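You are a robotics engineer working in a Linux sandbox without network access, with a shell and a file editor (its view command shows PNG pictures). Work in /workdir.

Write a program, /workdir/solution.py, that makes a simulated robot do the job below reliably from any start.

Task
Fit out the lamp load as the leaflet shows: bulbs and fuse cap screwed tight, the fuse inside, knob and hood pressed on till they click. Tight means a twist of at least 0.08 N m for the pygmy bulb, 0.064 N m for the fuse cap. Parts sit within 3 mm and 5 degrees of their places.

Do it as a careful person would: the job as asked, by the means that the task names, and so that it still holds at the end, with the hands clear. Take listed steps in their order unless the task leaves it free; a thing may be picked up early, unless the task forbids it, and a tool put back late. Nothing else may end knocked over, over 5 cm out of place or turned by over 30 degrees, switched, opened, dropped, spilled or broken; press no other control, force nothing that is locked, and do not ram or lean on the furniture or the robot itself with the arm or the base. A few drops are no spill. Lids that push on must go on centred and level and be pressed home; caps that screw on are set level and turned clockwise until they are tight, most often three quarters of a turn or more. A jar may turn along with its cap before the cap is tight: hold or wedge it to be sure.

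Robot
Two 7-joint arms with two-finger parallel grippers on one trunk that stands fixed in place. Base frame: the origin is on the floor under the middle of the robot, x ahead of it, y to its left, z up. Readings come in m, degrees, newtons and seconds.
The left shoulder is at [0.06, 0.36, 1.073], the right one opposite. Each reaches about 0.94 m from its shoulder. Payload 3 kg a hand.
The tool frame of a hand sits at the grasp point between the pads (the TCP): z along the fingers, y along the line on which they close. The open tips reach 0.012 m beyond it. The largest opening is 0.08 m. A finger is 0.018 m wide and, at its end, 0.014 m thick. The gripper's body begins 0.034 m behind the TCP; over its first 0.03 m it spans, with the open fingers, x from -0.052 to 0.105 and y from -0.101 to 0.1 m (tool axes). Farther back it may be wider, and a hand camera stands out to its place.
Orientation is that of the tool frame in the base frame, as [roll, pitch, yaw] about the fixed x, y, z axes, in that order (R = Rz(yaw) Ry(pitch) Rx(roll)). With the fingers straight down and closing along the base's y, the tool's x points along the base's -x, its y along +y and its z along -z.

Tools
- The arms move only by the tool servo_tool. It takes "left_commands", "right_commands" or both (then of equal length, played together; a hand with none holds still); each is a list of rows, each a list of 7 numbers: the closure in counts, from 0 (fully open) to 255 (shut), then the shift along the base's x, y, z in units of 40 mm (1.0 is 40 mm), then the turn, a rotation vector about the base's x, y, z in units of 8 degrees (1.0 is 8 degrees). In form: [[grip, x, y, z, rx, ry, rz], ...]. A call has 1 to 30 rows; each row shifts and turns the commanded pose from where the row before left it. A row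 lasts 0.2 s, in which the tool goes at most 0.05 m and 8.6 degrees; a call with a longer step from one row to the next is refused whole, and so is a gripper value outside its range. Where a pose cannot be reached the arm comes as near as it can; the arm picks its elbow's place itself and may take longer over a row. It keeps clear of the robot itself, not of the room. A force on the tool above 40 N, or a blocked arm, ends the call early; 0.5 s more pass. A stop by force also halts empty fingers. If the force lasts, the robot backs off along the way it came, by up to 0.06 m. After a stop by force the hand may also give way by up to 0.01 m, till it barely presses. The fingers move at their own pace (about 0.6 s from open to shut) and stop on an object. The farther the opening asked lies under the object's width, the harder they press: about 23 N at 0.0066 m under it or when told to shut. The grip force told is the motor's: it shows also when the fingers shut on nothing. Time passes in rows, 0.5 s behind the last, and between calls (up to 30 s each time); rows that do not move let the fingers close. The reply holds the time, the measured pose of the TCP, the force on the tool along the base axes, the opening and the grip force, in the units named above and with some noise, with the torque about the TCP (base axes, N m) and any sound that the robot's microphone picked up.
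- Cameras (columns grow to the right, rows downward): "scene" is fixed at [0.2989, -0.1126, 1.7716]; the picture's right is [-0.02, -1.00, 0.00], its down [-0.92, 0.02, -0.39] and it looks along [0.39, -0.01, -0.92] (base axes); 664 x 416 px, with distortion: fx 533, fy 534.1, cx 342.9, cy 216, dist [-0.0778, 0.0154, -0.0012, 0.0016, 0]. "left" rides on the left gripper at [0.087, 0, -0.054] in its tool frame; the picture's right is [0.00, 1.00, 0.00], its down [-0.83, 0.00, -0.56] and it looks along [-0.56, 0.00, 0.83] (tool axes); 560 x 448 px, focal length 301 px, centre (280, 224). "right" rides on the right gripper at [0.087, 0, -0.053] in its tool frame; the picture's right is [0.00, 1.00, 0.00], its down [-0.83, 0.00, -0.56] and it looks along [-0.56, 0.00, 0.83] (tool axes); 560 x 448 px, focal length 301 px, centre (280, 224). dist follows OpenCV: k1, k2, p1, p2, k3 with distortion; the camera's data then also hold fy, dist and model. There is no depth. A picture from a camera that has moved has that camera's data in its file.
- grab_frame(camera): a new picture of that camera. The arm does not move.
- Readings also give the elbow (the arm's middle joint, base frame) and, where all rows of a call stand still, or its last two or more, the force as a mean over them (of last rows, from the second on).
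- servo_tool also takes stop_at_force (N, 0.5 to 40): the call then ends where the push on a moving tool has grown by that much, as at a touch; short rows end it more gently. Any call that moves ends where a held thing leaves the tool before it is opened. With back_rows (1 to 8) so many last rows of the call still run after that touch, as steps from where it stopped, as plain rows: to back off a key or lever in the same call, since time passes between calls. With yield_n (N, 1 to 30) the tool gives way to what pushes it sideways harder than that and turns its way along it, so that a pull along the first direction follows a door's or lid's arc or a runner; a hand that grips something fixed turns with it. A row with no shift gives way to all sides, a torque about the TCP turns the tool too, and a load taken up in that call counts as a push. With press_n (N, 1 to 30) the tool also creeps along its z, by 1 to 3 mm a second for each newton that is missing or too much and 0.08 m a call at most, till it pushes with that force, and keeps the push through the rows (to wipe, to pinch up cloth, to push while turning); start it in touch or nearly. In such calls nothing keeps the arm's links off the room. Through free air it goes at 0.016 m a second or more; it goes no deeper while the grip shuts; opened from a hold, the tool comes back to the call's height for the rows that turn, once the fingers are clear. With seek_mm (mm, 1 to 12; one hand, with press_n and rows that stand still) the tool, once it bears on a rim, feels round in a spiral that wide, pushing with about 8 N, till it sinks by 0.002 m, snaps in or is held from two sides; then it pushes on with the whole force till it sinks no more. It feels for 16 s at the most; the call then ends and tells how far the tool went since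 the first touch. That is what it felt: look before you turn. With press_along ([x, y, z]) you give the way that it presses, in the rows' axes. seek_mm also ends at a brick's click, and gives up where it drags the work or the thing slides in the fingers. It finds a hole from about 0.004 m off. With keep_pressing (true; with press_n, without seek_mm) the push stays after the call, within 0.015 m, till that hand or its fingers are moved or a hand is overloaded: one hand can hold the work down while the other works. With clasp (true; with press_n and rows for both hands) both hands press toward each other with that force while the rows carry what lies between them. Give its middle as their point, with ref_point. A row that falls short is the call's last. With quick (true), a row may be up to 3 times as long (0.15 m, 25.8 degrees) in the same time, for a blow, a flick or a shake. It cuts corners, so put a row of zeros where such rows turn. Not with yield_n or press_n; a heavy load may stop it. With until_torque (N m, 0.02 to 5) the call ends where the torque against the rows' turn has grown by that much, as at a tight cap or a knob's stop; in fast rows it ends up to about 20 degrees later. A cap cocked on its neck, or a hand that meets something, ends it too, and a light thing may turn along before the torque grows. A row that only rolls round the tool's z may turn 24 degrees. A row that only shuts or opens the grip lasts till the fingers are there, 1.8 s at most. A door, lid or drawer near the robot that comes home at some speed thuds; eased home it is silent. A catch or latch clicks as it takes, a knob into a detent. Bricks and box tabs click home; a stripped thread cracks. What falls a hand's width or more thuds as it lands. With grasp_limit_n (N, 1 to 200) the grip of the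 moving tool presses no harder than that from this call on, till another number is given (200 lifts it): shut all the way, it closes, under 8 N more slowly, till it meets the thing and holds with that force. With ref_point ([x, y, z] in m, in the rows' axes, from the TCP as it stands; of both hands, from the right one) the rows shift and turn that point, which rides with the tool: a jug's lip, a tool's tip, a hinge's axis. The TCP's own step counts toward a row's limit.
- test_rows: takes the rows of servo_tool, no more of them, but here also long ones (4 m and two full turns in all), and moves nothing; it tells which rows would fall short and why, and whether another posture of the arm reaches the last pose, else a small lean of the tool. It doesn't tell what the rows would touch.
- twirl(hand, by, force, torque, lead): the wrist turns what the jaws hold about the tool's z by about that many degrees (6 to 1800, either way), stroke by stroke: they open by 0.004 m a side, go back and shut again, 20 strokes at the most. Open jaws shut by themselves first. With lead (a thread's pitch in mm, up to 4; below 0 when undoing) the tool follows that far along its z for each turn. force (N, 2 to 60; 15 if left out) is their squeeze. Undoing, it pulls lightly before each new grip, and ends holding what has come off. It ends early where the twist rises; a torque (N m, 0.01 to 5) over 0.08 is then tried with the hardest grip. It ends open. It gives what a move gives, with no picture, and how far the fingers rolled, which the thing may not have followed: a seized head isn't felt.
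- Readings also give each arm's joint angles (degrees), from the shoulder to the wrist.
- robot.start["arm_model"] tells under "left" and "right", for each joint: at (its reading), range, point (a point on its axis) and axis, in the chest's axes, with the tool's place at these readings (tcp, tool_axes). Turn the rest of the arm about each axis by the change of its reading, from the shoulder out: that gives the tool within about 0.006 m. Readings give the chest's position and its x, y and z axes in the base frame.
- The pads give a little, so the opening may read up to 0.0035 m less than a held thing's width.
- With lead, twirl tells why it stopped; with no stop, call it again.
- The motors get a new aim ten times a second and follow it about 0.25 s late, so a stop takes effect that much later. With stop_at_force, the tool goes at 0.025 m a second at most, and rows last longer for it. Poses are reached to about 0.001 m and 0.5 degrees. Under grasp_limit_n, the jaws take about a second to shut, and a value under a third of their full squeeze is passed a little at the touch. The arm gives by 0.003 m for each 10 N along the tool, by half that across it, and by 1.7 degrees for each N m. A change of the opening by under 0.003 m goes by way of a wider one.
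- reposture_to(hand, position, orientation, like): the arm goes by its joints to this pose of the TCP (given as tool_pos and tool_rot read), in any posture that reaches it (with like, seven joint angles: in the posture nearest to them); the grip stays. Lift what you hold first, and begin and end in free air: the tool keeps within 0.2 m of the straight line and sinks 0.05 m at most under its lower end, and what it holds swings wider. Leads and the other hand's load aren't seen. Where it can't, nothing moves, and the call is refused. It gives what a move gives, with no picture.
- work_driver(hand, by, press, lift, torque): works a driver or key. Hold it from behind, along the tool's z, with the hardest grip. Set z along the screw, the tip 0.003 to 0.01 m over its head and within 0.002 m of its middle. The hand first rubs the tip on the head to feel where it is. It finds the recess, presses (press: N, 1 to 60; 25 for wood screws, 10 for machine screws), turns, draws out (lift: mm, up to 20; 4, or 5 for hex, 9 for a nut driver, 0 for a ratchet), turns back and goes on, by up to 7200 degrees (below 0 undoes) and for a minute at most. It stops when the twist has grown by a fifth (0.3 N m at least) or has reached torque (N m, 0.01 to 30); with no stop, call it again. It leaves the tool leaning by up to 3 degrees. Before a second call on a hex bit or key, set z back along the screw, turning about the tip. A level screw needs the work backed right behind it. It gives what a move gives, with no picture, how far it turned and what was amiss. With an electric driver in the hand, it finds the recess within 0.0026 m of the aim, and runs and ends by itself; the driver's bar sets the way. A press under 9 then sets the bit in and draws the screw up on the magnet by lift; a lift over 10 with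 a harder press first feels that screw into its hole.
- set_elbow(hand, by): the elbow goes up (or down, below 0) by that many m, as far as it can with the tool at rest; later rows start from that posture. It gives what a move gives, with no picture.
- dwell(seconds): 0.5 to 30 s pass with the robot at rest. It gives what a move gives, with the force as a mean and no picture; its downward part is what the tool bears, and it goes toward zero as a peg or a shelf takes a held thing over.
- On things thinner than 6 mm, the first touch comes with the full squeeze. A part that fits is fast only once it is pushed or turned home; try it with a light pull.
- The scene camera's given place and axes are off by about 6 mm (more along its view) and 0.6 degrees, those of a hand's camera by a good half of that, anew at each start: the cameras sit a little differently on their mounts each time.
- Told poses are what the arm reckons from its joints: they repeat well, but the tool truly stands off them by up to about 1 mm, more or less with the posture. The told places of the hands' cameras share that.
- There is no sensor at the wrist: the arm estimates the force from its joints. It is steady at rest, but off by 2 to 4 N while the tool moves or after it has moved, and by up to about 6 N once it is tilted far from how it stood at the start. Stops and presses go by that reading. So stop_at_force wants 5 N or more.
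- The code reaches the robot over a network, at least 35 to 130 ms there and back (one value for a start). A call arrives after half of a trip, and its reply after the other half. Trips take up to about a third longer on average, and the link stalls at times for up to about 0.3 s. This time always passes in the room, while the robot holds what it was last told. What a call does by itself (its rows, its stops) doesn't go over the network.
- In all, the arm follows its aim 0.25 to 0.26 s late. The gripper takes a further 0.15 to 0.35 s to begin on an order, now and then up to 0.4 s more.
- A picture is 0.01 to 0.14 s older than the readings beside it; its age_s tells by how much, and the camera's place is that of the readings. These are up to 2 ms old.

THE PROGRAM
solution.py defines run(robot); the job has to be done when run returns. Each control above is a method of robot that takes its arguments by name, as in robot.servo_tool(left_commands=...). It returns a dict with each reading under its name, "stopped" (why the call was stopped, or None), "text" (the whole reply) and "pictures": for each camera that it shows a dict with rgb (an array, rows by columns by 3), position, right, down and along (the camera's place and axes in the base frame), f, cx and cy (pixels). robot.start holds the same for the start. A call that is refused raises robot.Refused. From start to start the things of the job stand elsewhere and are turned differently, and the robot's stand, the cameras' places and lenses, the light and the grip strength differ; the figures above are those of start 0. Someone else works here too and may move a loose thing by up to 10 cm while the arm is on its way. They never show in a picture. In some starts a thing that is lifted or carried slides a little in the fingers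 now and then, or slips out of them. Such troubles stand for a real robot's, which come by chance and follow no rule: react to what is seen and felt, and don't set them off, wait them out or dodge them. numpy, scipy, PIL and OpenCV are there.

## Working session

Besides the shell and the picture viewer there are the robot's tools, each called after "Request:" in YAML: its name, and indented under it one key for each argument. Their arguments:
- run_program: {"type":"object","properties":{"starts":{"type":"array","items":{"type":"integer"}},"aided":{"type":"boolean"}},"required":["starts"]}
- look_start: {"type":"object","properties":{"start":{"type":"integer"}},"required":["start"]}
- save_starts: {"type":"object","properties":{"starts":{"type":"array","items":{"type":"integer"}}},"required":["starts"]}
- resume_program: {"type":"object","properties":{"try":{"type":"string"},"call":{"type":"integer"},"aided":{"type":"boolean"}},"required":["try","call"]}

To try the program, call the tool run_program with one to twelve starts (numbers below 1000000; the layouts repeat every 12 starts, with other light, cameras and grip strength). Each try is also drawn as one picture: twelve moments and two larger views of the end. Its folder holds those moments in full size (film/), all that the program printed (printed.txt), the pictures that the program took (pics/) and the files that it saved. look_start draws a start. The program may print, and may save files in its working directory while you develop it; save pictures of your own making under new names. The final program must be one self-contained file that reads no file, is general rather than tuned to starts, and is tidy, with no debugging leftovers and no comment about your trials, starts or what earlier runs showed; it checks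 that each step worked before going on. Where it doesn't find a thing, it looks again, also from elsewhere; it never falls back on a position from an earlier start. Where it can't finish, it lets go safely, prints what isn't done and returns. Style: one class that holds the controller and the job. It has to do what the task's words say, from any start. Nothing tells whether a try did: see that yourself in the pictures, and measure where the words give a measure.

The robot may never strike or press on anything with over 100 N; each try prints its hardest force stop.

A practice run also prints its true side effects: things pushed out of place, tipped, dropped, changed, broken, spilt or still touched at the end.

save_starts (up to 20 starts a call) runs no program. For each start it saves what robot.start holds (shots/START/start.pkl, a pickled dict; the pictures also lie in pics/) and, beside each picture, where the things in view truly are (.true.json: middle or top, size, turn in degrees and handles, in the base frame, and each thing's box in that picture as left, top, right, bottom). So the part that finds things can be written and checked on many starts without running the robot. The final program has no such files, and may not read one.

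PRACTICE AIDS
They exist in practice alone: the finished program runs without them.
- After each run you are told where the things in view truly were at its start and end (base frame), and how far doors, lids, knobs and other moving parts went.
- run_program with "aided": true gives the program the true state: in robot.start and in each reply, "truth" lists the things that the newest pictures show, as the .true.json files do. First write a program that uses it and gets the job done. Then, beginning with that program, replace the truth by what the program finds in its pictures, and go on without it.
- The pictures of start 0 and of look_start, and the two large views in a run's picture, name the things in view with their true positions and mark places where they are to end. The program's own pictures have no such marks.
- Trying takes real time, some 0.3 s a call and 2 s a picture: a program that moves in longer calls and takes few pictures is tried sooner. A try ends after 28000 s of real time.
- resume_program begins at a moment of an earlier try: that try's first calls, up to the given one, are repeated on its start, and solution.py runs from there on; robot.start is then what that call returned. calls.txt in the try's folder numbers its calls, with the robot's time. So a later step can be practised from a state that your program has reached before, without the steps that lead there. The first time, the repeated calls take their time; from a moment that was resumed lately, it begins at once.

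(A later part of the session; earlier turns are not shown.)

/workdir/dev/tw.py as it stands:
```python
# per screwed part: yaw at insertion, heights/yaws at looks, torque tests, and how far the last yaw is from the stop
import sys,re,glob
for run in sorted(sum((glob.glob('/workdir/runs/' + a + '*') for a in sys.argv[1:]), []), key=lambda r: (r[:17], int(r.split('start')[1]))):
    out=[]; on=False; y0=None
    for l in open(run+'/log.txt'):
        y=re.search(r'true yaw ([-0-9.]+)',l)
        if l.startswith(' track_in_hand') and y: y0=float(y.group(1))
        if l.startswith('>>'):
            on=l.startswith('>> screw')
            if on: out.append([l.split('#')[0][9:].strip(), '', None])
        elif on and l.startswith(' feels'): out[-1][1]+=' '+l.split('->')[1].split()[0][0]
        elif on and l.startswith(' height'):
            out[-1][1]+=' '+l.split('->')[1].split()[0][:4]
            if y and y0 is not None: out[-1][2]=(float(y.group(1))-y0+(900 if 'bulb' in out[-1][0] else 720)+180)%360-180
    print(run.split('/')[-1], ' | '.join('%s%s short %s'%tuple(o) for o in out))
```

Request:
run_program:
  starts: [101,109,63,107,103,70,112,113,114,115,116,117]
  aided: true

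```text
start 101: the program ran to its end; ended at 726 s after 342 calls; force stops 0; side effects: none; picture: runs/047_start101/film.png
truly, at the start (base frame, m): slim fuse middle [0.902, 0.221, 0.76], turned -92.0 degrees; pygmy bulb middle [0.761, 0.226, 0.771], turned -92.0 degrees; pygmy bulb middle [0.808, 0.225, 0.771], turned -92.0 degrees; pygmy bulb middle [0.855, 0.223, 0.771], turned -92.0 degrees; fuse cap middle [0.671, 0.075, 0.753], turned -86.0 degrees; cream knob middle [0.701, 0.025, 0.749], turned -88.0 degrees; amber hood middle [0.781, -0.106, 0.78], turned 9.0 degrees; soldering iron middle [0.66, 0.5, 0.802], turned 0.0 degrees; iron cord middle [0.658, 0.429, 0.767]; iron rest middle [0.671, 0.5, 0.789], turned -90.0 degrees; lamp load case middle [0.795, 0.06, 0.772], turned -90.0 degrees; brass wool middle [0.7, 0.6, 0.783], slid to -0.0 (shut 0.0, open 0.012); brass wool pot middle [0.7, 0.6, 0.775], turned -90.0 degrees; bulb rack middle [0.831, 0.224, 0.748], turned -92.0 degrees; temperature dial middle [0.836, 0.499, 0.79], turned to 0.0 degrees (shut 0.0, open 240.0); leaflet middle [0.899, -0.383, 0.873], turned -90.0 degrees
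truly, at the end (base frame, m): pygmy bulb middle [0.814, 0.018, 0.816], turned 118.0 degrees; pygmy bulb middle [0.818, 0.106, 0.816], turned 125.0 degrees; pygmy bulb middle [0.816, 0.062, 0.816], turned 58.0 degrees; fuse cap middle [0.768, 0.122, 0.801], turned -41.0 degrees; cream knob middle [0.763, 0.006, 0.79], turned -80.0 degrees; amber hood middle [0.816, 0.062, 0.817], turned -92.0 degrees; soldering iron middle [0.66, 0.5, 0.802], turned 0.0 degrees; iron cord middle [0.658, 0.429, 0.767]; iron rest middle [0.671, 0.5, 0.789], turned -90.0 degrees
truly, parts that move: brass wool slides from 0 (shut) to 12 (open) mm: -0 at the start, -0 to -0 on the way, -0 at the end; temperature dial turns from 0 (shut) to 240 (open) degrees: 0 at the start, 0 to 0 on the way, 0 at the end; top drawer unit drawer slides from 0 (shut) to 485 (open) mm: 0 at the start, 0 to 0 on the way, 0 at the end; top middle parts cabinet drawer slides from 0 (shut) to 125 (open) mm: 0 at the start, 0 to 0 on the way, 0 at the end; middle middle parts cabinet drawer slides from 0 (shut) to 125 (open) mm: 0 at the start, 0 to 0 on the way, 0 at the end; middle left parts cabinet drawer slides from 0 (shut) to 125 (open) mm: 0 at the start, 0 to 0 on the way, 0 at the end; top right parts cabinet drawer slides from 0 (shut) to 125 (open) mm: 0 at the start, 0 to 0 on the way, 0 at the end; bottom left parts cabinet drawer slides from 0 (shut) to 125 (open) mm: 0 at the start, 0 to 0 on the way, 0 at the end
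t 726 wall 1255 calls 342

start 109: the program ran to its end; ended at 709 s after 337 calls; force stops 0; side effects: none; picture: runs/047_start109/film.png
truly, at the start (base frame, m): slim fuse middle [0.876, 0.194, 0.76], turned -97.0 degrees; pygmy bulb middle [0.736, 0.211, 0.771], turned -97.0 degrees; pygmy bulb middle [0.782, 0.205, 0.771], turned -97.0 degrees; pygmy bulb middle [0.829, 0.2, 0.771], turned -97.0 degrees; fuse cap middle [0.697, 0.14, 0.753], turned -66.0 degrees; cream knob middle [0.697, 0.068, 0.749], turned -98.0 degrees; amber hood middle [0.741, -0.094, 0.78], turned 5.0 degrees; soldering iron middle [0.66, 0.5, 0.802], turned 0.0 degrees; iron cord middle [0.658, 0.429, 0.767]; iron rest middle [0.671, 0.5, 0.789], turned -90.0 degrees; lamp load case middle [0.795, 0.06, 0.772], turned -90.0 degrees
truly, at the end (base frame, m): pygmy bulb middle [0.815, 0.015, 0.816], turned 112.0 degrees; pygmy bulb middle [0.817, 0.103, 0.816], turned 121.0 degrees; pygmy bulb middle [0.816, 0.059, 0.816], turned 60.0 degrees; fuse cap middle [0.767, 0.118, 0.801], turned -23.0 degrees; cream knob middle [0.763, 0.002, 0.79], turned -89.0 degrees; amber hood middle [0.816, 0.059, 0.817], turned -92.0 degrees; soldering iron middle [0.66, 0.5, 0.802], turned 0.0 degrees; iron cord middle [0.658, 0.429, 0.767]; iron rest middle [0.671, 0.5, 0.789], turned -90.0 degrees
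truly, parts that move: top drawer unit drawer slides from 0 (shut) to 485 (open) mm: 0 at the start, 0 to 0 on the way, 0 at the end; temperature dial turns from 0 (shut) to 240 (open) degrees: 0 at the start, 0 to 0 on the way, 0 at the end; bottom left parts cabinet drawer slides from 0 (shut) to 125 (open) mm: 0 at the start, 0 to 0 on the way, 0 at the end; middle drawer unit drawer slides from 0 (shut) to 485 (open) mm: 0 at the start, 0 to 0 on the way, 0 at the end
t 709 wall 1243 calls 337

start 63: the program ran to its end; ended at 702 s after 323 calls; force stops 0; side effects: none; picture: runs/047_start63/film.png
truly, at the start (base frame, m): slim fuse middle [0.902, 0.216, 0.76], turned -86.0 degrees; pygmy bulb middle [0.761, 0.205, 0.771], turned -86.0 degrees; pygmy bulb middle [0.808, 0.209, 0.771], turned -86.0 degrees; pygmy bulb middle [0.855, 0.212, 0.771], turned -86.0 degrees; fuse cap middle [0.705, 0.007, 0.753], turned -110.0 degrees; cream knob middle [0.683, 0.064, 0.749], turned -86.0 degrees; amber hood middle [0.762, -0.101, 0.78], turned 6.0 degrees; soldering iron middle [0.66, 0.5, 0.802], turned 0.0 degrees; iron cord middle [0.658, 0.429, 0.767]; iron rest middle [0.671, 0.5, 0.789], turned -90.0 degrees; brass wool middle [0.7, 0.6, 0.783], slid to -0.0 (shut 0.0, open 0.012); brass wool pot middle [0.7, 0.6, 0.775], turned -90.0 degrees; temperature dial middle [0.836, 0.499, 0.79], turned to 0.0 degrees (shut 0.0, open 240.0); bulb rack middle [0.831, 0.211, 0.748], turned -86.0 degrees; soldering station switch middle [0.855, 0.553, 0.798], slid to 0.0 (shut 0.0, open 0.01); solder reel middle [0.8, 0.6, 0.771], turned -65.0 degrees
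truly, at the end (base frame, m): pygmy bulb middle [0.813, 0.017, 0.816], turned 123.0 degrees; pygmy bulb middle [0.818, 0.104, 0.816], turned 131.0 degrees; pygmy bulb middle [0.815, 0.061, 0.816], turned 80.0 degrees; fuse cap middle [0.767, 0.121, 0.801], turned -57.0 degrees; cream knob middle [0.761, 0.005, 0.79], turned -68.0 degrees; amber hood middle [0.815, 0.061, 0.817], turned -93.0 degrees; soldering iron middle [0.66, 0.5, 0.802], turned 0.0 degrees; iron cord middle [0.658, 0.429, 0.767]; iron rest middle [0.671, 0.5, 0.789], turned -90.0 degrees
truly, parts that move: brass wool slides from 0 (shut) to 12 (open) mm: -0 at the start, -0 to -0 on the way, -0 at the end; temperature dial turns from 0 (shut) to 240 (open) degrees: 0 at the start, 0 to 0 on the way, 0 at the end; soldering station switch slides from 0 (shut) to 10 (open) mm: 0 at the start, 0 to 0 on the way, 0 at the end; top drawer unit drawer slides from 0 (shut) to 485 (open) mm: 0 at the start, 0 to 0 on the way, 0 at the end; top middle parts cabinet drawer slides from 0 (shut) to 125 (open) mm: 0 at the start, 0 to 0 on the way, 0 at the end; middle left parts cabinet drawer slides from 0 (shut) to 125 (open) mm: 0 at the start, 0 to 0 on the way, 0 at the end; bottom left parts cabinet drawer slides from 0 (shut) to 125 (open) mm: 0 at the start, 0 to 0 on the way, 0 at the end; middle drawer unit drawer slides from 0 (shut) to 485 (open) mm: 0 at the start, 0 to 0 on the way, 0 at the end
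t 702 wall 1169 calls 323

start 107: the program ran to its end; ended at 781 s after 358 calls; force stops 0; side effects: none; picture: runs/047_start107/film.png
truly, at the start (base frame, m): slim fuse middle [0.843, 0.196, 0.76], turned -91.0 degrees; pygmy bulb middle [0.702, 0.199, 0.771], turned -91.0 degrees; pygmy bulb middle [0.749, 0.198, 0.771], turned -91.0 degrees; pygmy bulb middle [0.796, 0.197, 0.771], turned -91.0 degrees; fuse cap middle [0.684, 0.086, 0.753], turned -103.0 degrees; cream knob middle [0.712, 0.008, 0.749], turned -88.0 degrees; amber hood middle [0.809, -0.099, 0.78], turned 6.0 degrees; iron cord middle [0.658, 0.429, 0.767]; soldering iron middle [0.66, 0.5, 0.802], turned 0.0 degrees; iron rest middle [0.671, 0.5, 0.789], turned -90.0 degrees; bulb rack middle [0.772, 0.198, 0.748], turned -91.0 degrees
truly, at the end (base frame, m): pygmy bulb middle [0.815, 0.015, 0.816], turned 120.0 degrees; pygmy bulb middle [0.818, 0.102, 0.816], turned 128.0 degrees; pygmy bulb middle [0.816, 0.059, 0.816], turned 60.0 degrees; fuse cap middle [0.768, 0.118, 0.801], turned -58.0 degrees; cream knob middle [0.763, 0.003, 0.79], turned -79.0 degrees; amber hood middle [0.816, 0.059, 0.817], turned -92.0 degrees; soldering iron middle [0.66, 0.5, 0.802], turned 0.0 degrees; iron cord middle [0.658, 0.429, 0.767]; iron rest middle [0.671, 0.5, 0.789], turned -90.0 degrees
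truly, parts that move: top drawer unit drawer slides from 0 (shut) to 485 (open) mm: 0 at the start, 0 to 0 on the way, 0 at the end; temperature dial turns from 0 (shut) to 240 (open) degrees: 0 at the start, 0 to 0 on the way, 0 at the end; soldering station switch slides from 0 (shut) to 10 (open) mm: 0 at the start, 0 to 0 on the way, 0 at the end; bottom left parts cabinet drawer slides from 0 (shut) to 125 (open) mm: 0 at the start, 0 to 0 on the way, 0 at the end; middle drawer unit drawer slides from 0 (shut) to 485 (open) mm: 0 at the start, 0 to 0 on the way, 0 at the end
t 781 wall 1352 calls 358

start 103: the program ran to its end; ended at 853 s after 395 calls; force stops 0; side effects: none; picture: runs/047_start103/film.png
truly, at the start (base frame, m): slim fuse middle [0.83, 0.195, 0.76], turned -104.0 degrees; pygmy bulb middle [0.693, 0.23, 0.771], turned -104.0 degrees; pygmy bulb middle [0.739, 0.218, 0.771], turned -104.0 degrees; pygmy bulb middle [0.784, 0.207, 0.771], turned -104.0 degrees; fuse cap middle [0.657, 0.048, 0.753], turned -72.0 degrees; cream knob middle [0.674, -0.024, 0.749], turned -115.0 degrees; amber hood middle [0.81, -0.09, 0.78], turned -10.0 degrees; soldering iron middle [0.66, 0.5, 0.802], turned 0.0 degrees; iron cord middle [0.658, 0.429, 0.767]; iron rest middle [0.671, 0.5, 0.789], turned -90.0 degrees; brass wool middle [0.7, 0.6, 0.783], slid to -0.0 (shut 0.0, open 0.012); brass wool pot middle [0.7, 0.6, 0.775], turned -90.0 degrees; bulb rack middle [0.761, 0.213, 0.748], turned -104.0 degrees; temperature dial middle [0.836, 0.499, 0.79], turned to 0.0 degrees (shut 0.0, open 240.0)
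truly, at the end (base frame, m): pygmy bulb middle [0.815, 0.017, 0.816], turned 110.0 degrees; pygmy bulb middle [0.818, 0.105, 0.816], turned 113.0 degrees; pygmy bulb middle [0.816, 0.061, 0.816], turned 46.0 degrees; fuse cap middle [0.768, 0.121, 0.801], turned -12.0 degrees; cream knob middle [0.763, 0.005, 0.79], turned -97.0 degrees; amber hood middle [0.816, 0.061, 0.817], turned -92.0 degrees; soldering iron middle [0.66, 0.5, 0.802], turned 0.0 degrees; iron cord middle [0.658, 0.429, 0.767]; iron rest middle [0.671, 0.5, 0.789], turned -90.0 degrees
truly, parts that move: brass wool slides from 0 (shut) to 12 (open) mm: -0 at the start, -0 to -0 on the way, -0 at the end; temperature dial turns from 0 (shut) to 240 (open) degrees: 0 at the start, 0 to 0 on the way, 0 at the end; top drawer unit drawer slides from 0 (shut) to 485 (open) mm: 0 at the start, 0 to 0 on the way, 0 at the end; bottom left parts cabinet drawer slides from 0 (shut) to 125 (open) mm: 0 at the start, 0 to 0 on the way, 0 at the end; middle drawer unit drawer slides from 0 (shut) to 485 (open) mm: 0 at the start, 0 to 0 on the way, 0 at the end
t 853 wall 1399 calls 395

start 70: the program ran to its end; ended at 739 s after 344 calls; force stops 0; side effects: none; picture: runs/047_start70/film.png
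truly, at the start (base frame, m): slim fuse middle [0.853, 0.213, 0.76], turned -85.0 degrees; pygmy bulb middle [0.713, 0.2, 0.771], turned -85.0 degrees; pygmy bulb middle [0.76, 0.205, 0.771], turned -85.0 degrees; pygmy bulb middle [0.807, 0.209, 0.771], turned -85.0 degrees; fuse cap middle [0.667, 0.139, 0.753], turned -90.0 degrees; cream knob middle [0.689, 0.059, 0.749], turned -55.0 degrees; amber hood middle [0.82, -0.088, 0.78], turned -1.0 degrees; soldering iron middle [0.66, 0.5, 0.802], turned 0.0 degrees; iron cord middle [0.658, 0.429, 0.767]; iron rest middle [0.67, 0.5, 0.789], turned -90.0 degrees; leaflet middle [0.81, -0.384, 0.873], turned -91.0 degrees; bulb rack middle [0.783, 0.207, 0.748], turned -85.0 degrees; brass wool middle [0.7, 0.6, 0.783], slid to -0.0 (shut 0.0, open 0.012); brass wool pot middle [0.7, 0.6, 0.775], turned -90.0 degrees; lamp load case middle [0.795, 0.06, 0.772], turned -90.0 degrees; temperature dial middle [0.836, 0.499, 0.79], turned to 0.0 degrees (shut 0.0, open 240.0)
truly, at the end (base frame, m): pygmy bulb middle [0.814, 0.016, 0.816], turned 127.0 degrees; pygmy bulb middle [0.815, 0.104, 0.816], turned 134.0 degrees; pygmy bulb middle [0.814, 0.06, 0.816], turned 78.0 degrees; fuse cap middle [0.764, 0.118, 0.801], turned -42.0 degrees; cream knob middle [0.763, 0.002, 0.79], turned -35.0 degrees; amber hood middle [0.814, 0.06, 0.817], turned -90.0 degrees; soldering iron middle [0.66, 0.5, 0.802], turned 0.0 degrees; iron cord middle [0.658, 0.429, 0.767]; iron rest middle [0.67, 0.5, 0.789], turned -90.0 degrees; leaflet middle [0.81, -0.384, 0.873], turned -91.0 degrees
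truly, parts that move: brass wool slides from 0 (shut) to 12 (open) mm: -0 at the start, -0 to -0 on the way, -0 at the end; temperature dial turns from 0 (shut) to 240 (open) degrees: 0 at the start, 0 to 0 on the way, 0 at the end; top drawer unit drawer slides from 0 (shut) to 485 (open) mm: 0 at the start, 0 to 0 on the way, 0 at the end; top middle parts cabinet drawer slides from 0 (shut) to 125 (open) mm: 0 at the start, 0 to 0 on the way, 0 at the end; bottom left parts cabinet drawer slides from 0 (shut) to 125 (open) mm: 0 at the start, 0 to 0 on the way, 0 at the end; middle drawer unit drawer slides from 0 (shut) to 485 (open) mm: 0 at the start, 0 to 0 on the way, 0 at the end
t 739 wall 1302 calls 344

start 112: the program ran to its end; ended at 787 s after 352 calls; force stops 0; side effects: none; picture: runs/047_start112/film.png
truly, at the start (base frame, m): slim fuse middle [0.821, 0.202, 0.76], turned -102.0 degrees; pygmy bulb middle [0.683, 0.23, 0.771], turned -102.0 degrees; pygmy bulb middle [0.729, 0.221, 0.771], turned -102.0 degrees; pygmy bulb middle [0.775, 0.211, 0.771], turned -102.0 degrees; fuse cap middle [0.659, 0.093, 0.753], turned -112.0 degrees; cream knob middle [0.671, 0.003, 0.749], turned -82.0 degrees; amber hood middle [0.762, -0.106, 0.78], turned -9.0 degrees; iron cord middle [0.658, 0.429, 0.767]; soldering iron middle [0.66, 0.5, 0.802], turned 0.0 degrees; iron rest middle [0.671, 0.5, 0.789], turned -90.0 degrees; bulb rack middle [0.752, 0.216, 0.748], turned -102.0 degrees; brass wool middle [0.7, 0.6, 0.783], slid to -0.0 (shut 0.0, open 0.012); brass wool pot middle [0.7, 0.6, 0.775], turned -90.0 degrees; leaflet middle [0.909, -0.381, 0.873], turned -89.0 degrees
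truly, at the end (base frame, m): pygmy bulb middle [0.815, 0.015, 0.816], turned 108.0 degrees; pygmy bulb middle [0.818, 0.102, 0.816], turned 115.0 degrees; pygmy bulb middle [0.817, 0.058, 0.816], turned 35.0 degrees; fuse cap middle [0.768, 0.119, 0.801], turned -66.0 degrees; cream knob middle [0.763, 0.003, 0.79], turned -64.0 degrees; amber hood middle [0.817, 0.058, 0.817], turned -92.0 degrees; soldering iron middle [0.66, 0.5, 0.802], turned 0.0 degrees; iron cord middle [0.658, 0.429, 0.767]; iron rest middle [0.671, 0.5, 0.789], turned -90.0 degrees
truly, parts that move: brass wool slides from 0 (shut) to 12 (open) mm: -0 at the start, -0 to -0 on the way, -0 at the end; top drawer unit drawer slides from 0 (shut) to 485 (open) mm: 0 at the start, 0 to 0 on the way, 0 at the end; temperature dial turns from 0 (shut) to 240 (open) degrees: 0 at the start, 0 to 0 on the way, 0 at the end; middle drawer unit drawer slides from 0 (shut) to 485 (open) mm: 0 at the start, 0 to 0 on the way, 0 at the end
t 787 wall 1385 calls 352

start 113: the program ran to its end; ended at 822 s after 366 calls; force stops 0; side effects: none; picture: runs/047_start113/film.png
truly, at the start (base frame, m): slim fuse middle [0.902, 0.221, 0.76], turned -92.0 degrees; pygmy bulb middle [0.761, 0.226, 0.771], turned -92.0 degrees; pygmy bulb middle [0.808, 0.225, 0.771], turned -92.0 degrees; pygmy bulb middle [0.855, 0.223, 0.771], turned -92.0 degrees; fuse cap middle [0.671, 0.075, 0.753], turned -86.0 degrees; cream knob middle [0.701, 0.025, 0.749], turned -88.0 degrees; amber hood middle [0.781, -0.106, 0.78], turned 9.0 degrees; test button middle [0.527, 0.936, 0.796], slid to -0.0 (shut 0.0, open 0.002); lamp load case middle [0.795, 0.06, 0.772], turned -90.0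 degrees; soldering iron middle [0.66, 0.5, 0.802], turned 0.0 degrees
truly, at the end (base frame, m): pygmy bulb middle [0.814, 0.016, 0.816], turned 117.0 degrees; pygmy bulb middle [0.82, 0.104, 0.816], turned 125.0 degrees; pygmy bulb middle [0.817, 0.06, 0.816], turned 56.0 degrees; fuse cap middle [0.77, 0.121, 0.801], turned -41.0 degrees; cream knob middle [0.762, 0.005, 0.79], turned -81.0 degrees; amber hood middle [0.817, 0.06, 0.817], turned -93.0 degrees; soldering iron middle [0.66, 0.5, 0.802], turned 0.0 degrees; iron cord middle [0.658, 0.429, 0.767]; iron rest middle [0.671, 0.5, 0.789], turned -90.0 degrees
truly, parts that move: test button slides from 0 (shut) to 2 (open) mm: -0 at the start, -0 to -0 on the way, -0 at the end; top drawer unit drawer slides from 0 (shut) to 485 (open) mm: 0 at the start, 0 to 0 on the way, 0 at the end; temperature dial turns from 0 (shut) to 240 (open) degrees: 0 at the start, 0 to 0 on the way, 0 at the end; bottom left parts cabinet drawer slides from 0 (shut) to 125 (open) mm: 0 at the start, 0 to 0 on the way, 0 at the end; middle left parts cabinet drawer slides from 0 (shut) to 125 (open) mm: 0 at the start, 0 to 0 on the way, 0 at the end; middle drawer unit drawer slides from 0 (shut) to 485 (open) mm: 0 at the start, 0 to 0 on the way, 0 at the end
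t 822 wall 1360 calls 366

start 114: the program ran to its end; ended at 710 s after 331 calls; force stops 0; side effects: none; picture: runs/047_start114/film.png
truly, at the start (base frame, m): slim fuse middle [0.831, 0.23, 0.76], turned -88.0 degrees; pygmy bulb middle [0.69, 0.224, 0.771], turned -88.0 degrees; pygmy bulb middle [0.737, 0.226, 0.771], turned -88.0 degrees; pygmy bulb middle [0.784, 0.228, 0.771], turned -88.0 degrees; fuse cap middle [0.657, 0.118, 0.753], turned -69.0 degrees; cream knob middle [0.688, 0.022, 0.749], turned -58.0 degrees; amber hood middle [0.792, -0.093, 0.78], turned -12.0 degrees; soldering iron middle [0.66, 0.5, 0.802], turned 0.0 degrees; iron cord middle [0.658, 0.429, 0.767]; lamp load case middle [0.795, 0.06, 0.772], turned -90.0 degrees; iron rest middle [0.671, 0.5, 0.789], turned -90.0 degrees; leaflet middle [0.899, -0.383, 0.873], turned -90.0 degrees; bulb rack middle [0.76, 0.227, 0.748], turned -88.0 degrees
truly, at the end (base frame, m): pygmy bulb middle [0.814, 0.015, 0.816], turned 121.0 degrees; pygmy bulb middle [0.82, 0.103, 0.816], turned 128.0 degrees; pygmy bulb middle [0.817, 0.059, 0.816], turned 62.0 degrees; fuse cap middle [0.77, 0.12, 0.801], turned -24.0 degrees; cream knob middle [0.762, 0.004, 0.79], turned -41.0 degrees; amber hood middle [0.817, 0.059, 0.817], turned -94.0 degrees; soldering iron middle [0.66, 0.5, 0.802], turned 0.0 degrees; iron cord middle [0.658, 0.429, 0.767]; iron rest middle [0.671, 0.5, 0.789], turned -90.0 degrees
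truly, parts that move: top drawer unit drawer slides from 0 (shut) to 485 (open) mm: 0 at the start, 0 to 0 on the way, 0 at the end; middle middle parts cabinet drawer slides from 0 (shut) to 125 (open) mm: 0 at the start, 0 to 0 on the way, 0 at the end; temperature dial turns from 0 (shut) to 240 (open) degrees: 0 at the start, 0 to 0 on the way, 0 at the end; soldering station switch slides from 0 (shut) to 10 (open) mm: 0 at the start, 0 to 0 on the way, 0 at the end; middle left parts cabinet drawer slides from 0 (shut) to 125 (open) mm: 0 at the start, 0 to 0 on the way, 0 at the end; bottom left parts cabinet drawer slides from 0 (shut) to 125 (open) mm: 0 at the start, 0 to 0 on the way, 0 at the end; middle drawer unit drawer slides from 0 (shut) to 485 (open) mm: 0 at the start, 0 to 0 on the way, 0 at the end; top middle parts cabinet drawer slides from 0 (shut) to 125 (open) mm: 0 at the start, 0 to 0 on the way, 0 at the end
t 710 wall 1229 calls 331

start 115: the program ran to its end; ended at 708 s after 326 calls; force stops 0; side effects: none; picture: runs/047_start115/film.png
truly, at the start (base frame, m): slim fuse middle [0.83, 0.195, 0.76], turned -104.0 degrees; pygmy bulb middle [0.693, 0.23, 0.771], turned -104.0 degrees; pygmy bulb middle [0.739, 0.218, 0.771], turned -104.0 degrees; pygmy bulb middle [0.784, 0.207, 0.771], turned -104.0 degrees; fuse cap middle [0.657, 0.048, 0.753], turned -72.0 degrees; cream knob middle [0.674, -0.024, 0.749], turned -115.0 degrees; amber hood middle [0.81, -0.09, 0.78], turned -10.0 degrees; soldering iron middle [0.66, 0.5, 0.802], turned 0.0 degrees; iron cord middle [0.658, 0.429, 0.767]; iron rest middle [0.671, 0.5, 0.789], turned -90.0 degrees; lamp load case middle [0.795, 0.06, 0.772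], turned -90.0 degrees; bulb rack middle [0.761, 0.213, 0.748], turned -104.0 degrees
truly, at the end (base frame, m): pygmy bulb middle [0.815, 0.015, 0.816], turned 106.0 degrees; pygmy bulb middle [0.818, 0.103, 0.816], turned 114.0 degrees; pygmy bulb middle [0.816, 0.059, 0.816], turned 47.0 degrees; fuse cap middle [0.767, 0.119, 0.801], turned -16.0 degrees; cream knob middle [0.764, 0.003, 0.79], turned -96.0 degrees; amber hood middle [0.816, 0.059, 0.817], turned -92.0 degrees; soldering iron middle [0.66, 0.5, 0.802], turned 0.0 degrees; iron cord middle [0.658, 0.429, 0.767]; iron rest middle [0.671, 0.5, 0.789], turned -90.0 degrees
truly, parts that move: top drawer unit drawer slides from 0 (shut) to 485 (open) mm: 0 at the start, 0 to 0 on the way, 0 at the end; temperature dial turns from 0 (shut) to 240 (open) degrees: 0 at the start, 0 to 0 on the way, 0 at the end; soldering station switch slides from 0 (shut) to 10 (open) mm: 0 at the start, 0 to 0 on the way, 0 at the end; middle drawer unit drawer slides from 0 (shut) to 485 (open) mm: 0 at the start, 0 to 0 on the way, 0 at the end
t 708 wall 1175 calls 326

start 116: the program ran to its end; ended at 782 s after 364 calls; force stops 0; side effects: none; picture: runs/047_start116/film.png
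truly, at the start (base frame, m): slim fuse middle [0.806, 0.219, 0.76], turned -85.0 degrees; pygmy bulb middle [0.666, 0.206, 0.771], turned -85.0 degrees; pygmy bulb middle [0.713, 0.211, 0.771], turned -85.0 degrees; pygmy bulb middle [0.759, 0.215, 0.771], turned -85.0 degrees; fuse cap middle [0.705, 0.08, 0.753], turned -124.0 degrees; cream knob middle [0.671, 0.028, 0.749], turned -129.0 degrees; amber hood middle [0.737, -0.087, 0.78], turned 0.0 degrees; soldering iron middle [0.66, 0.5, 0.802], turned 0.0 degrees; iron cord middle [0.658, 0.429, 0.767]; iron rest middle [0.671, 0.5, 0.789], turned -90.0 degrees; leaflet middle [0.931, -0.384, 0.873], turned -92.0 degrees; lamp load case middle [0.795, 0.06, 0.772], turned -90.0 degrees; bulb rack middle [0.735, 0.213, 0.748], turned -85.0 degrees
truly, at the end (base frame, m): pygmy bulb middle [0.815, 0.018, 0.816], turned 124.0 degrees; pygmy bulb middle [0.816, 0.106, 0.816], turned 133.0 degrees; pygmy bulb middle [0.815, 0.062, 0.816], turned 66.0 degrees; fuse cap middle [0.766, 0.121, 0.801], turned -79.0 degrees; cream knob middle [0.763, 0.005, 0.79], turned -110.0 degrees; amber hood middle [0.815, 0.062, 0.817], turned -91.0 degrees; soldering iron middle [0.66, 0.5, 0.802], turned 0.0 degrees; iron cord middle [0.658, 0.429, 0.767]; iron rest middle [0.671, 0.5, 0.789], turned -90.0 degrees
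truly, parts that move: top drawer unit drawer slides from 0 (shut) to 485 (open) mm: 0 at the start, 0 to 0 on the way, 0 at the end; temperature dial turns from 0 (shut) to 240 (open) degrees: 0 at the start, 0 to 0 on the way, 0 at the end; soldering station switch slides from 0 (shut) to 10 (open) mm: 0 at the start, 0 to 0 on the way, 0 at the end; brass wool slides from 0 (shut) to 12 (open) mm: -0 at the start, -0 to -0 on the way, -0 at the end; middle drawer unit drawer slides from 0 (shut) to 485 (open) mm: 0 at the start, 0 to 0 on the way, 0 at the end
t 782 wall 1362 calls 364

start 117: the program ran to its end; ended at 954 s after 420 calls; force stops 0; side effects: none; picture: runs/047_start117/film.png
truly, at the start (base frame, m): slim fuse middle [0.841, 0.243, 0.76], turned -92.0 degrees; pygmy bulb middle [0.7, 0.247, 0.771], turned -92.0 degrees; pygmy bulb middle [0.747, 0.245, 0.771], turned -92.0 degrees; pygmy bulb middle [0.794, 0.244, 0.771], turned -92.0 degrees; fuse cap middle [0.709, 0.158, 0.753], turned -88.0 degrees; cream knob middle [0.685, 0.052, 0.749], turned -103.0 degrees; amber hood middle [0.781, -0.099, 0.78], turned -8.0 degrees; soldering iron middle [0.66, 0.5, 0.802], turned 0.0 degrees; iron cord middle [0.658, 0.429, 0.767]; iron rest middle [0.671, 0.5, 0.789], turned -90.0 degrees; lamp load case middle [0.795, 0.06, 0.772], turned -90.0 degrees; brass wool middle [0.7, 0.6, 0.783], slid to -0.0 (shut 0.0, open 0.012); bulb rack middle [0.77, 0.245, 0.748], turned -92.0 degrees; brass wool pot middle [0.7, 0.6, 0.775], turned -90.0 degrees; leaflet middle [0.902, -0.387, 0.873], turned -90.0 degrees
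truly, at the end (base frame, m): pygmy bulb middle [0.813, 0.019, 0.816], turned 119.0 degrees; pygmy bulb middle [0.817, 0.107, 0.816], turned 125.0 degrees; pygmy bulb middle [0.815, 0.063, 0.816], turned 59.0 degrees; fuse cap middle [0.767, 0.123, 0.801], turned -38.0 degrees; cream knob middle [0.762, 0.007, 0.79], turned -85.0 degrees; amber hood middle [0.815, 0.063, 0.817], turned -92.0 degrees; soldering iron middle [0.66, 0.5, 0.802], turned 0.0 degrees; iron cord middle [0.658, 0.429, 0.767]; iron rest middle [0.671, 0.5, 0.789], turned -90.0 degrees
truly, parts that move: brass wool slides from 0 (shut) to 12 (open) mm: -0 at the start, -0 to -0 on the way, -0 at the end; top drawer unit drawer slides from 0 (shut) to 485 (open) mm: 0 at the start, 0 to 0 on the way, 0 at the end; temperature dial turns from 0 (shut) to 240 (open) degrees: 0 at the start, 0 to 0 on the way, 0 at the end; soldering station switch slides from 0 (shut) to 10 (open) mm: 0 at the start, 0 to 0 on the way, 0 at the end; middle left parts cabinet drawer slides from 0 (shut) to 125 (open) mm: 0 at the start, 0 to 0 on the way, 0 at the end; bottom left parts cabinet drawer slides from 0 (shut) to 125 (open) mm: 0 at the start, 0 to 0 on the way, 0 at the end; middle drawer unit drawer slides from 0 (shut) to 485 (open) mm: 0 at the start, 0 to 0 on the way, 0 at the end
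t 954 wall 1640 calls 420
```

```bash
cd /workdir/dev; python3 ev.py 047 | grep -v feels_tight | cut -c1-200; python3 tw.py 047; python3 bias.py 047 | cut -c1-170
```

```text
047_start63 END 702s wall 1169 [   snaps 2
047_start70 END 739s wall 1302 [   snaps 2
047_start101 END 726s wall 1255 [   snaps 2
047_start103 END 853s wall 1399 [  {'survey hood': 3, 'pick hood': 3, 'lift_hood': 3, 'set_in hood': 5} snaps 2
     #333 set_in hood: (794.6 -47.2 900.5) 'stopped in row 8 (left hand): the held thing left the tool; the comma
     #344 search hood err(0.3 0.6 -0.9)tilt 0
     #355 set_in hood: (784.8 -48.4 907.7) 'stopped in row 8 (left hand): the held thing left the tool; the comma
     #366 search hood err(0.8 -0.1 -1.1)tilt 0
047_start107 END 781s wall 1352 [   snaps 2
047_start109 END 709s wall 1243 [   snaps 2
047_start112 END 787s wall 1385 [   snaps 2
047_start113 END 822s wall 1360 [  {'survey hood': 2, 'pick hood': 2} snaps 2
     #327 pick hood: track hood -> False err(-64.6 -18.2 -0.9)
     #337 search hood err(0.8 0.7 -0.7)tilt 0
047_start114 END 710s wall 1229 [   snaps 2
047_start115 END 708s wall 1175 [   snaps 2
047_start116 END 782s wall 1362 [   snaps 2
047_start117 END 954s wall 1640 [   snaps 2
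047_start63 bulb 52.5 49.5 T 49.1 short -2.0 | bulb 52.5 49.6 T 49.2 short 0.0 | bulb 52.7 50.0 T 49.4 short 0.0 | fuse cap 48.2 T 47.2 short -1.0
047_start70 bulb 52.5 49.6 T 49.3 short 0.0 | bulb 52.6 49.6 T 49.4 short 0.0 | bulb 52.9 50.2 T 49.2 short 0.0 | fuse cap 48.4 47.0 T 47.0 short 1.0
047_start101 bulb 52.6 49.4 T 49.2 short -1.0 | bulb 52.7 49.6 T 49.4 short 0.0 | bulb 52.6 49.7 T 49.0 short 1.0 | fuse cap 48.0 T 47.1 short 0.0
047_start103 bulb 52.5 49.6 T 49.2 short -2.0 | bulb 52.7 49.6 T 49.2 short -1.0 | bulb 52.7 49.7 T 49.1 short 0.0 | fuse cap 48.0 T 46.9 short 1.0
047_start107 bulb 52.5 49.5 T 49.3 short -1.0 | bulb 52.5 49.6 T 49.3 short 0.0 | bulb 52.8 49.9 F 49.2 F 49.1 T 49.1 short -1.0 | fuse cap 48.0 T 47.0 short 0.0
047_start109 bulb 52.5 49.5 T 49.4 short 0.0 | bulb 52.5 49.5 T 49.2 short 0.0 | bulb 52.8 49.7 T 49.0 short 0.0 | fuse cap 48.1 T 47.0 short 1.0
047_start112 bulb 52.5 49.6 F 49.3 T 49.2 short -1.0 | bulb 52.6 49.6 T 49.5 short 0.0 | bulb 52.9 49.7 T 49.0 short -1.0 | fuse cap 48.1 T 47.0 short -1.0
047_start113 bulb 52.7 49.7 T 49.0 short 0.0 | bulb 52.7 49.4 T 49.4 short -1.0 | bulb 52.7 49.6 F 49.1 F 49.2 T 49.1 short -3.0 | fuse cap 48.1 T 47.3 short 0.0
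047_start114 bulb 52.5 49.5 T 48.9 short -1.0 | bulb 52.6 49.5 T 49.3 short -1.0 | bulb 52.7 49.8 T 49.2 short 0.0 | fuse cap 48.1 T 47.3 short -1.0
047_start115 bulb 52.5 49.5 T 49.3 short -1.0 | bulb 52.6 49.4 T 49.2 short -1.0 | bulb 52.9 50.0 T 49.2 short -1.0 | fuse cap 47.9 T 47.0 short 1.0
047_start116 bulb 52.7 49.6 T 49.3 short -1.0 | bulb 52.7 49.7 T 49.3 short 0.0 | bulb 53.0 50.3 49.3 F 49.3 T 49.2 short -1.0 | fuse cap 47.9 T 47.1 short 1.0
047_start117 bulb 52.5 49.4 F 49.2 F 49.0 F 49.2 F 49.1 short -2.0 | bulb 52.6 49.6 F 49.3 F 49.4 F 49.3 T 49.3 short -1.0 | bulb 52.8 49.9 T 48.7 short 0.0 | fuse cap 48.1 F 47.0 F 47.1 T 47.0 short 1.0
== bulb 36
   dF mean [-0.44  0.34  0.84] sd [1.58 1.24 1.33]
   off0 mean [ 0.01 -0.05 -0.02] sd [0.21 0.25 0.36]
   off1 mean [-0.02 -0.02  0.47] sd [0.37 0.21 0.27]
   case mean [ 0.15 -0.34  1.44] sd [0.43 0.62 0.8 ]
   part mean [-0.13 -0.21 -0.05] sd [0.55 0.56 0.88]
== fuse 12
   dF mean [0.52 0.34 0.28] sd [1.53 1.22 1.14]
   off0 mean [ 0.09  0.11 -0.01] sd [0.28 0.24 0.29]
   off1 mean [ 0.22 -0.09 -0.08] sd [0.26 0.24 0.31]
   case mean [ 0.18 -0.22  1.42] sd [0.57 0.56 0.83]
   part mean [ 0.11 -0.28 -0.4 ] sd [0.56 0.61 0.76]
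== fuse cap 12
  047_start101 lean 21 yaw 24 dF [ 1.4 -3.  -0.6] off0 [ 0.3  0.3 -0.2] off1 [-0.1 -0.1  0.3] case [ 0.2 -0.3  1.7] part [ 0.5  0.6 -0.5]
  047_start103 lean 21 yaw 27 dF [0.  0.3 1.9] off0 [-0.8 -0.1 -0.2] off1 [-0.6 -0.2  0.6] case [1.1 0.6 0.8] part [ 0.4  0.6 -0.5]
  047_start107 lean 20 yaw 23 dF [-3.4  0.   2.9] off0 [-0.1 -0.1  0.1] off1 [-0.3  0.   0.6] case [ 0.7 -1.3  0.6] part [ 0.9 -1.3 -1.4]
  047_start109 lean 20 yaw 24 dF [-2.9  1.1  1.7] off0 [-0.  -0.  -0.1] off1 [-0.7  0.   0.3] case [ 1.5 -0.2  1.2] part [ 0.3 -0.1 -1. ]
  047_start112 lean 20 yaw 23 dF [-0.3 -1.2  0.2] off0 [ 0.6 -0.2  0. ] off1 [-0.2  0.1  0.6] case [0.4 0.2 0.6] part [ 0.4  0.2 -1.3]
  047_start113 lean 21 yaw 22 dF [-1.  -1.   1.5] off0 [0.3 0.3 0. ] off1 [-1.  -0.1  0.2] case [1.4 0.3 1.2] part [ 0.9  0.6 -0.9]
  047_start114 lean 21 yaw 23 dF [-2.9 -1.4  2.5] off0 [0.1 0.4 0.2] off1 [-0.4 -0.1  0.9] case [ 1.1 -0.3  0.6] part [ 0.2  0.4 -1.3]
  047_start115 lean 20 yaw 24 dF [-0.1  0.3  1.3] off0 [ 0.2 -0.2 -0.4] off1 [-0.4  0.   0.2] case [ 0.8 -0.1  1. ] part [ 0.7 -0.4 -1.4]
  047_start116 lean 21 yaw 24 dF [-0.2 -0.5 -0.1] off0 [-0.   0.4 -0.1] off1 [-0.  -0.1  0.4] case [-0.6 -0.8  0.8] part [-0.8 -1.4 -1.3]
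  047_start117 lean 21 yaw 26 dF [1.9 1.  0.2] off0 [ 0.3 -0.1  0.1] off1 [ 0.1 -0.4  0.3] case [0.6 0.5 1.1] part [-0.1  0.3 -0.7]
  047_start63 lean 21 yaw 24 dF [-5.   0.3  1.6] off0 [ 0.1 -0.   0.7] off1 [-0.3 -0.2 -0.2] case [0.3 0.4 1.3] part [ 0.9  0.8 -0.8]
  047_start70 lean 21 yaw 25 dF [0.7 1.4 1.6] off0 [ 0.2 -0.2  0.2] off1 [-0.3 -0.2  0.6] case [-0.2 -0.4  3.6] part [-0.8  0.1  1.6]
   dF mean [-0.98 -0.23  1.23] sd [2.02 1.21 1.03]
   off0 mean [0.1  0.04 0.02] sd [0.32 0.23 0.26]
   off1 mean [-0.35 -0.11  0.4 ] sd [0.29 0.13 0.27]
   case mean [ 0.61 -0.12  1.21] sd [0.6  0.54 0.79]
   part mean [ 0.29  0.03 -0.79] sd [0.57 0.7  0.79]
== knob 12
   dF mean [ 0.08  0.09 -0.01] sd [0.95 1.11 0.99]
   off0 mean [ 0.08  0.06 -0.14] sd [0.25 0.25 0.19]
   off1 mean [ 0.3   0.01 -0.03] sd [0.18 0.23 0.32]
   case mean [-0.22 -0.37  1.5 ] sd [0.51 0.43 0.78]
   part mean [-0.47 -0.2  -0.49] sd [0.55 0.47 0.93]
== hood 12
   dF mean [-0.21 -0.18  0.34] sd [0.91 1.22 1.02]
   off0 mean [0.03 0.03 0.01] sd [0.17 0.25 0.36]
   off1 mean [-0.02 -0.21 -0.11] sd [0.27 0.27 0.38]
   case mean [ 0.33 -0.56  1.43] sd [0.41 0.63 0.68]
   part mean [ 0.18 -1.07 -0.68] sd [0.2  0.76 0.64]
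```

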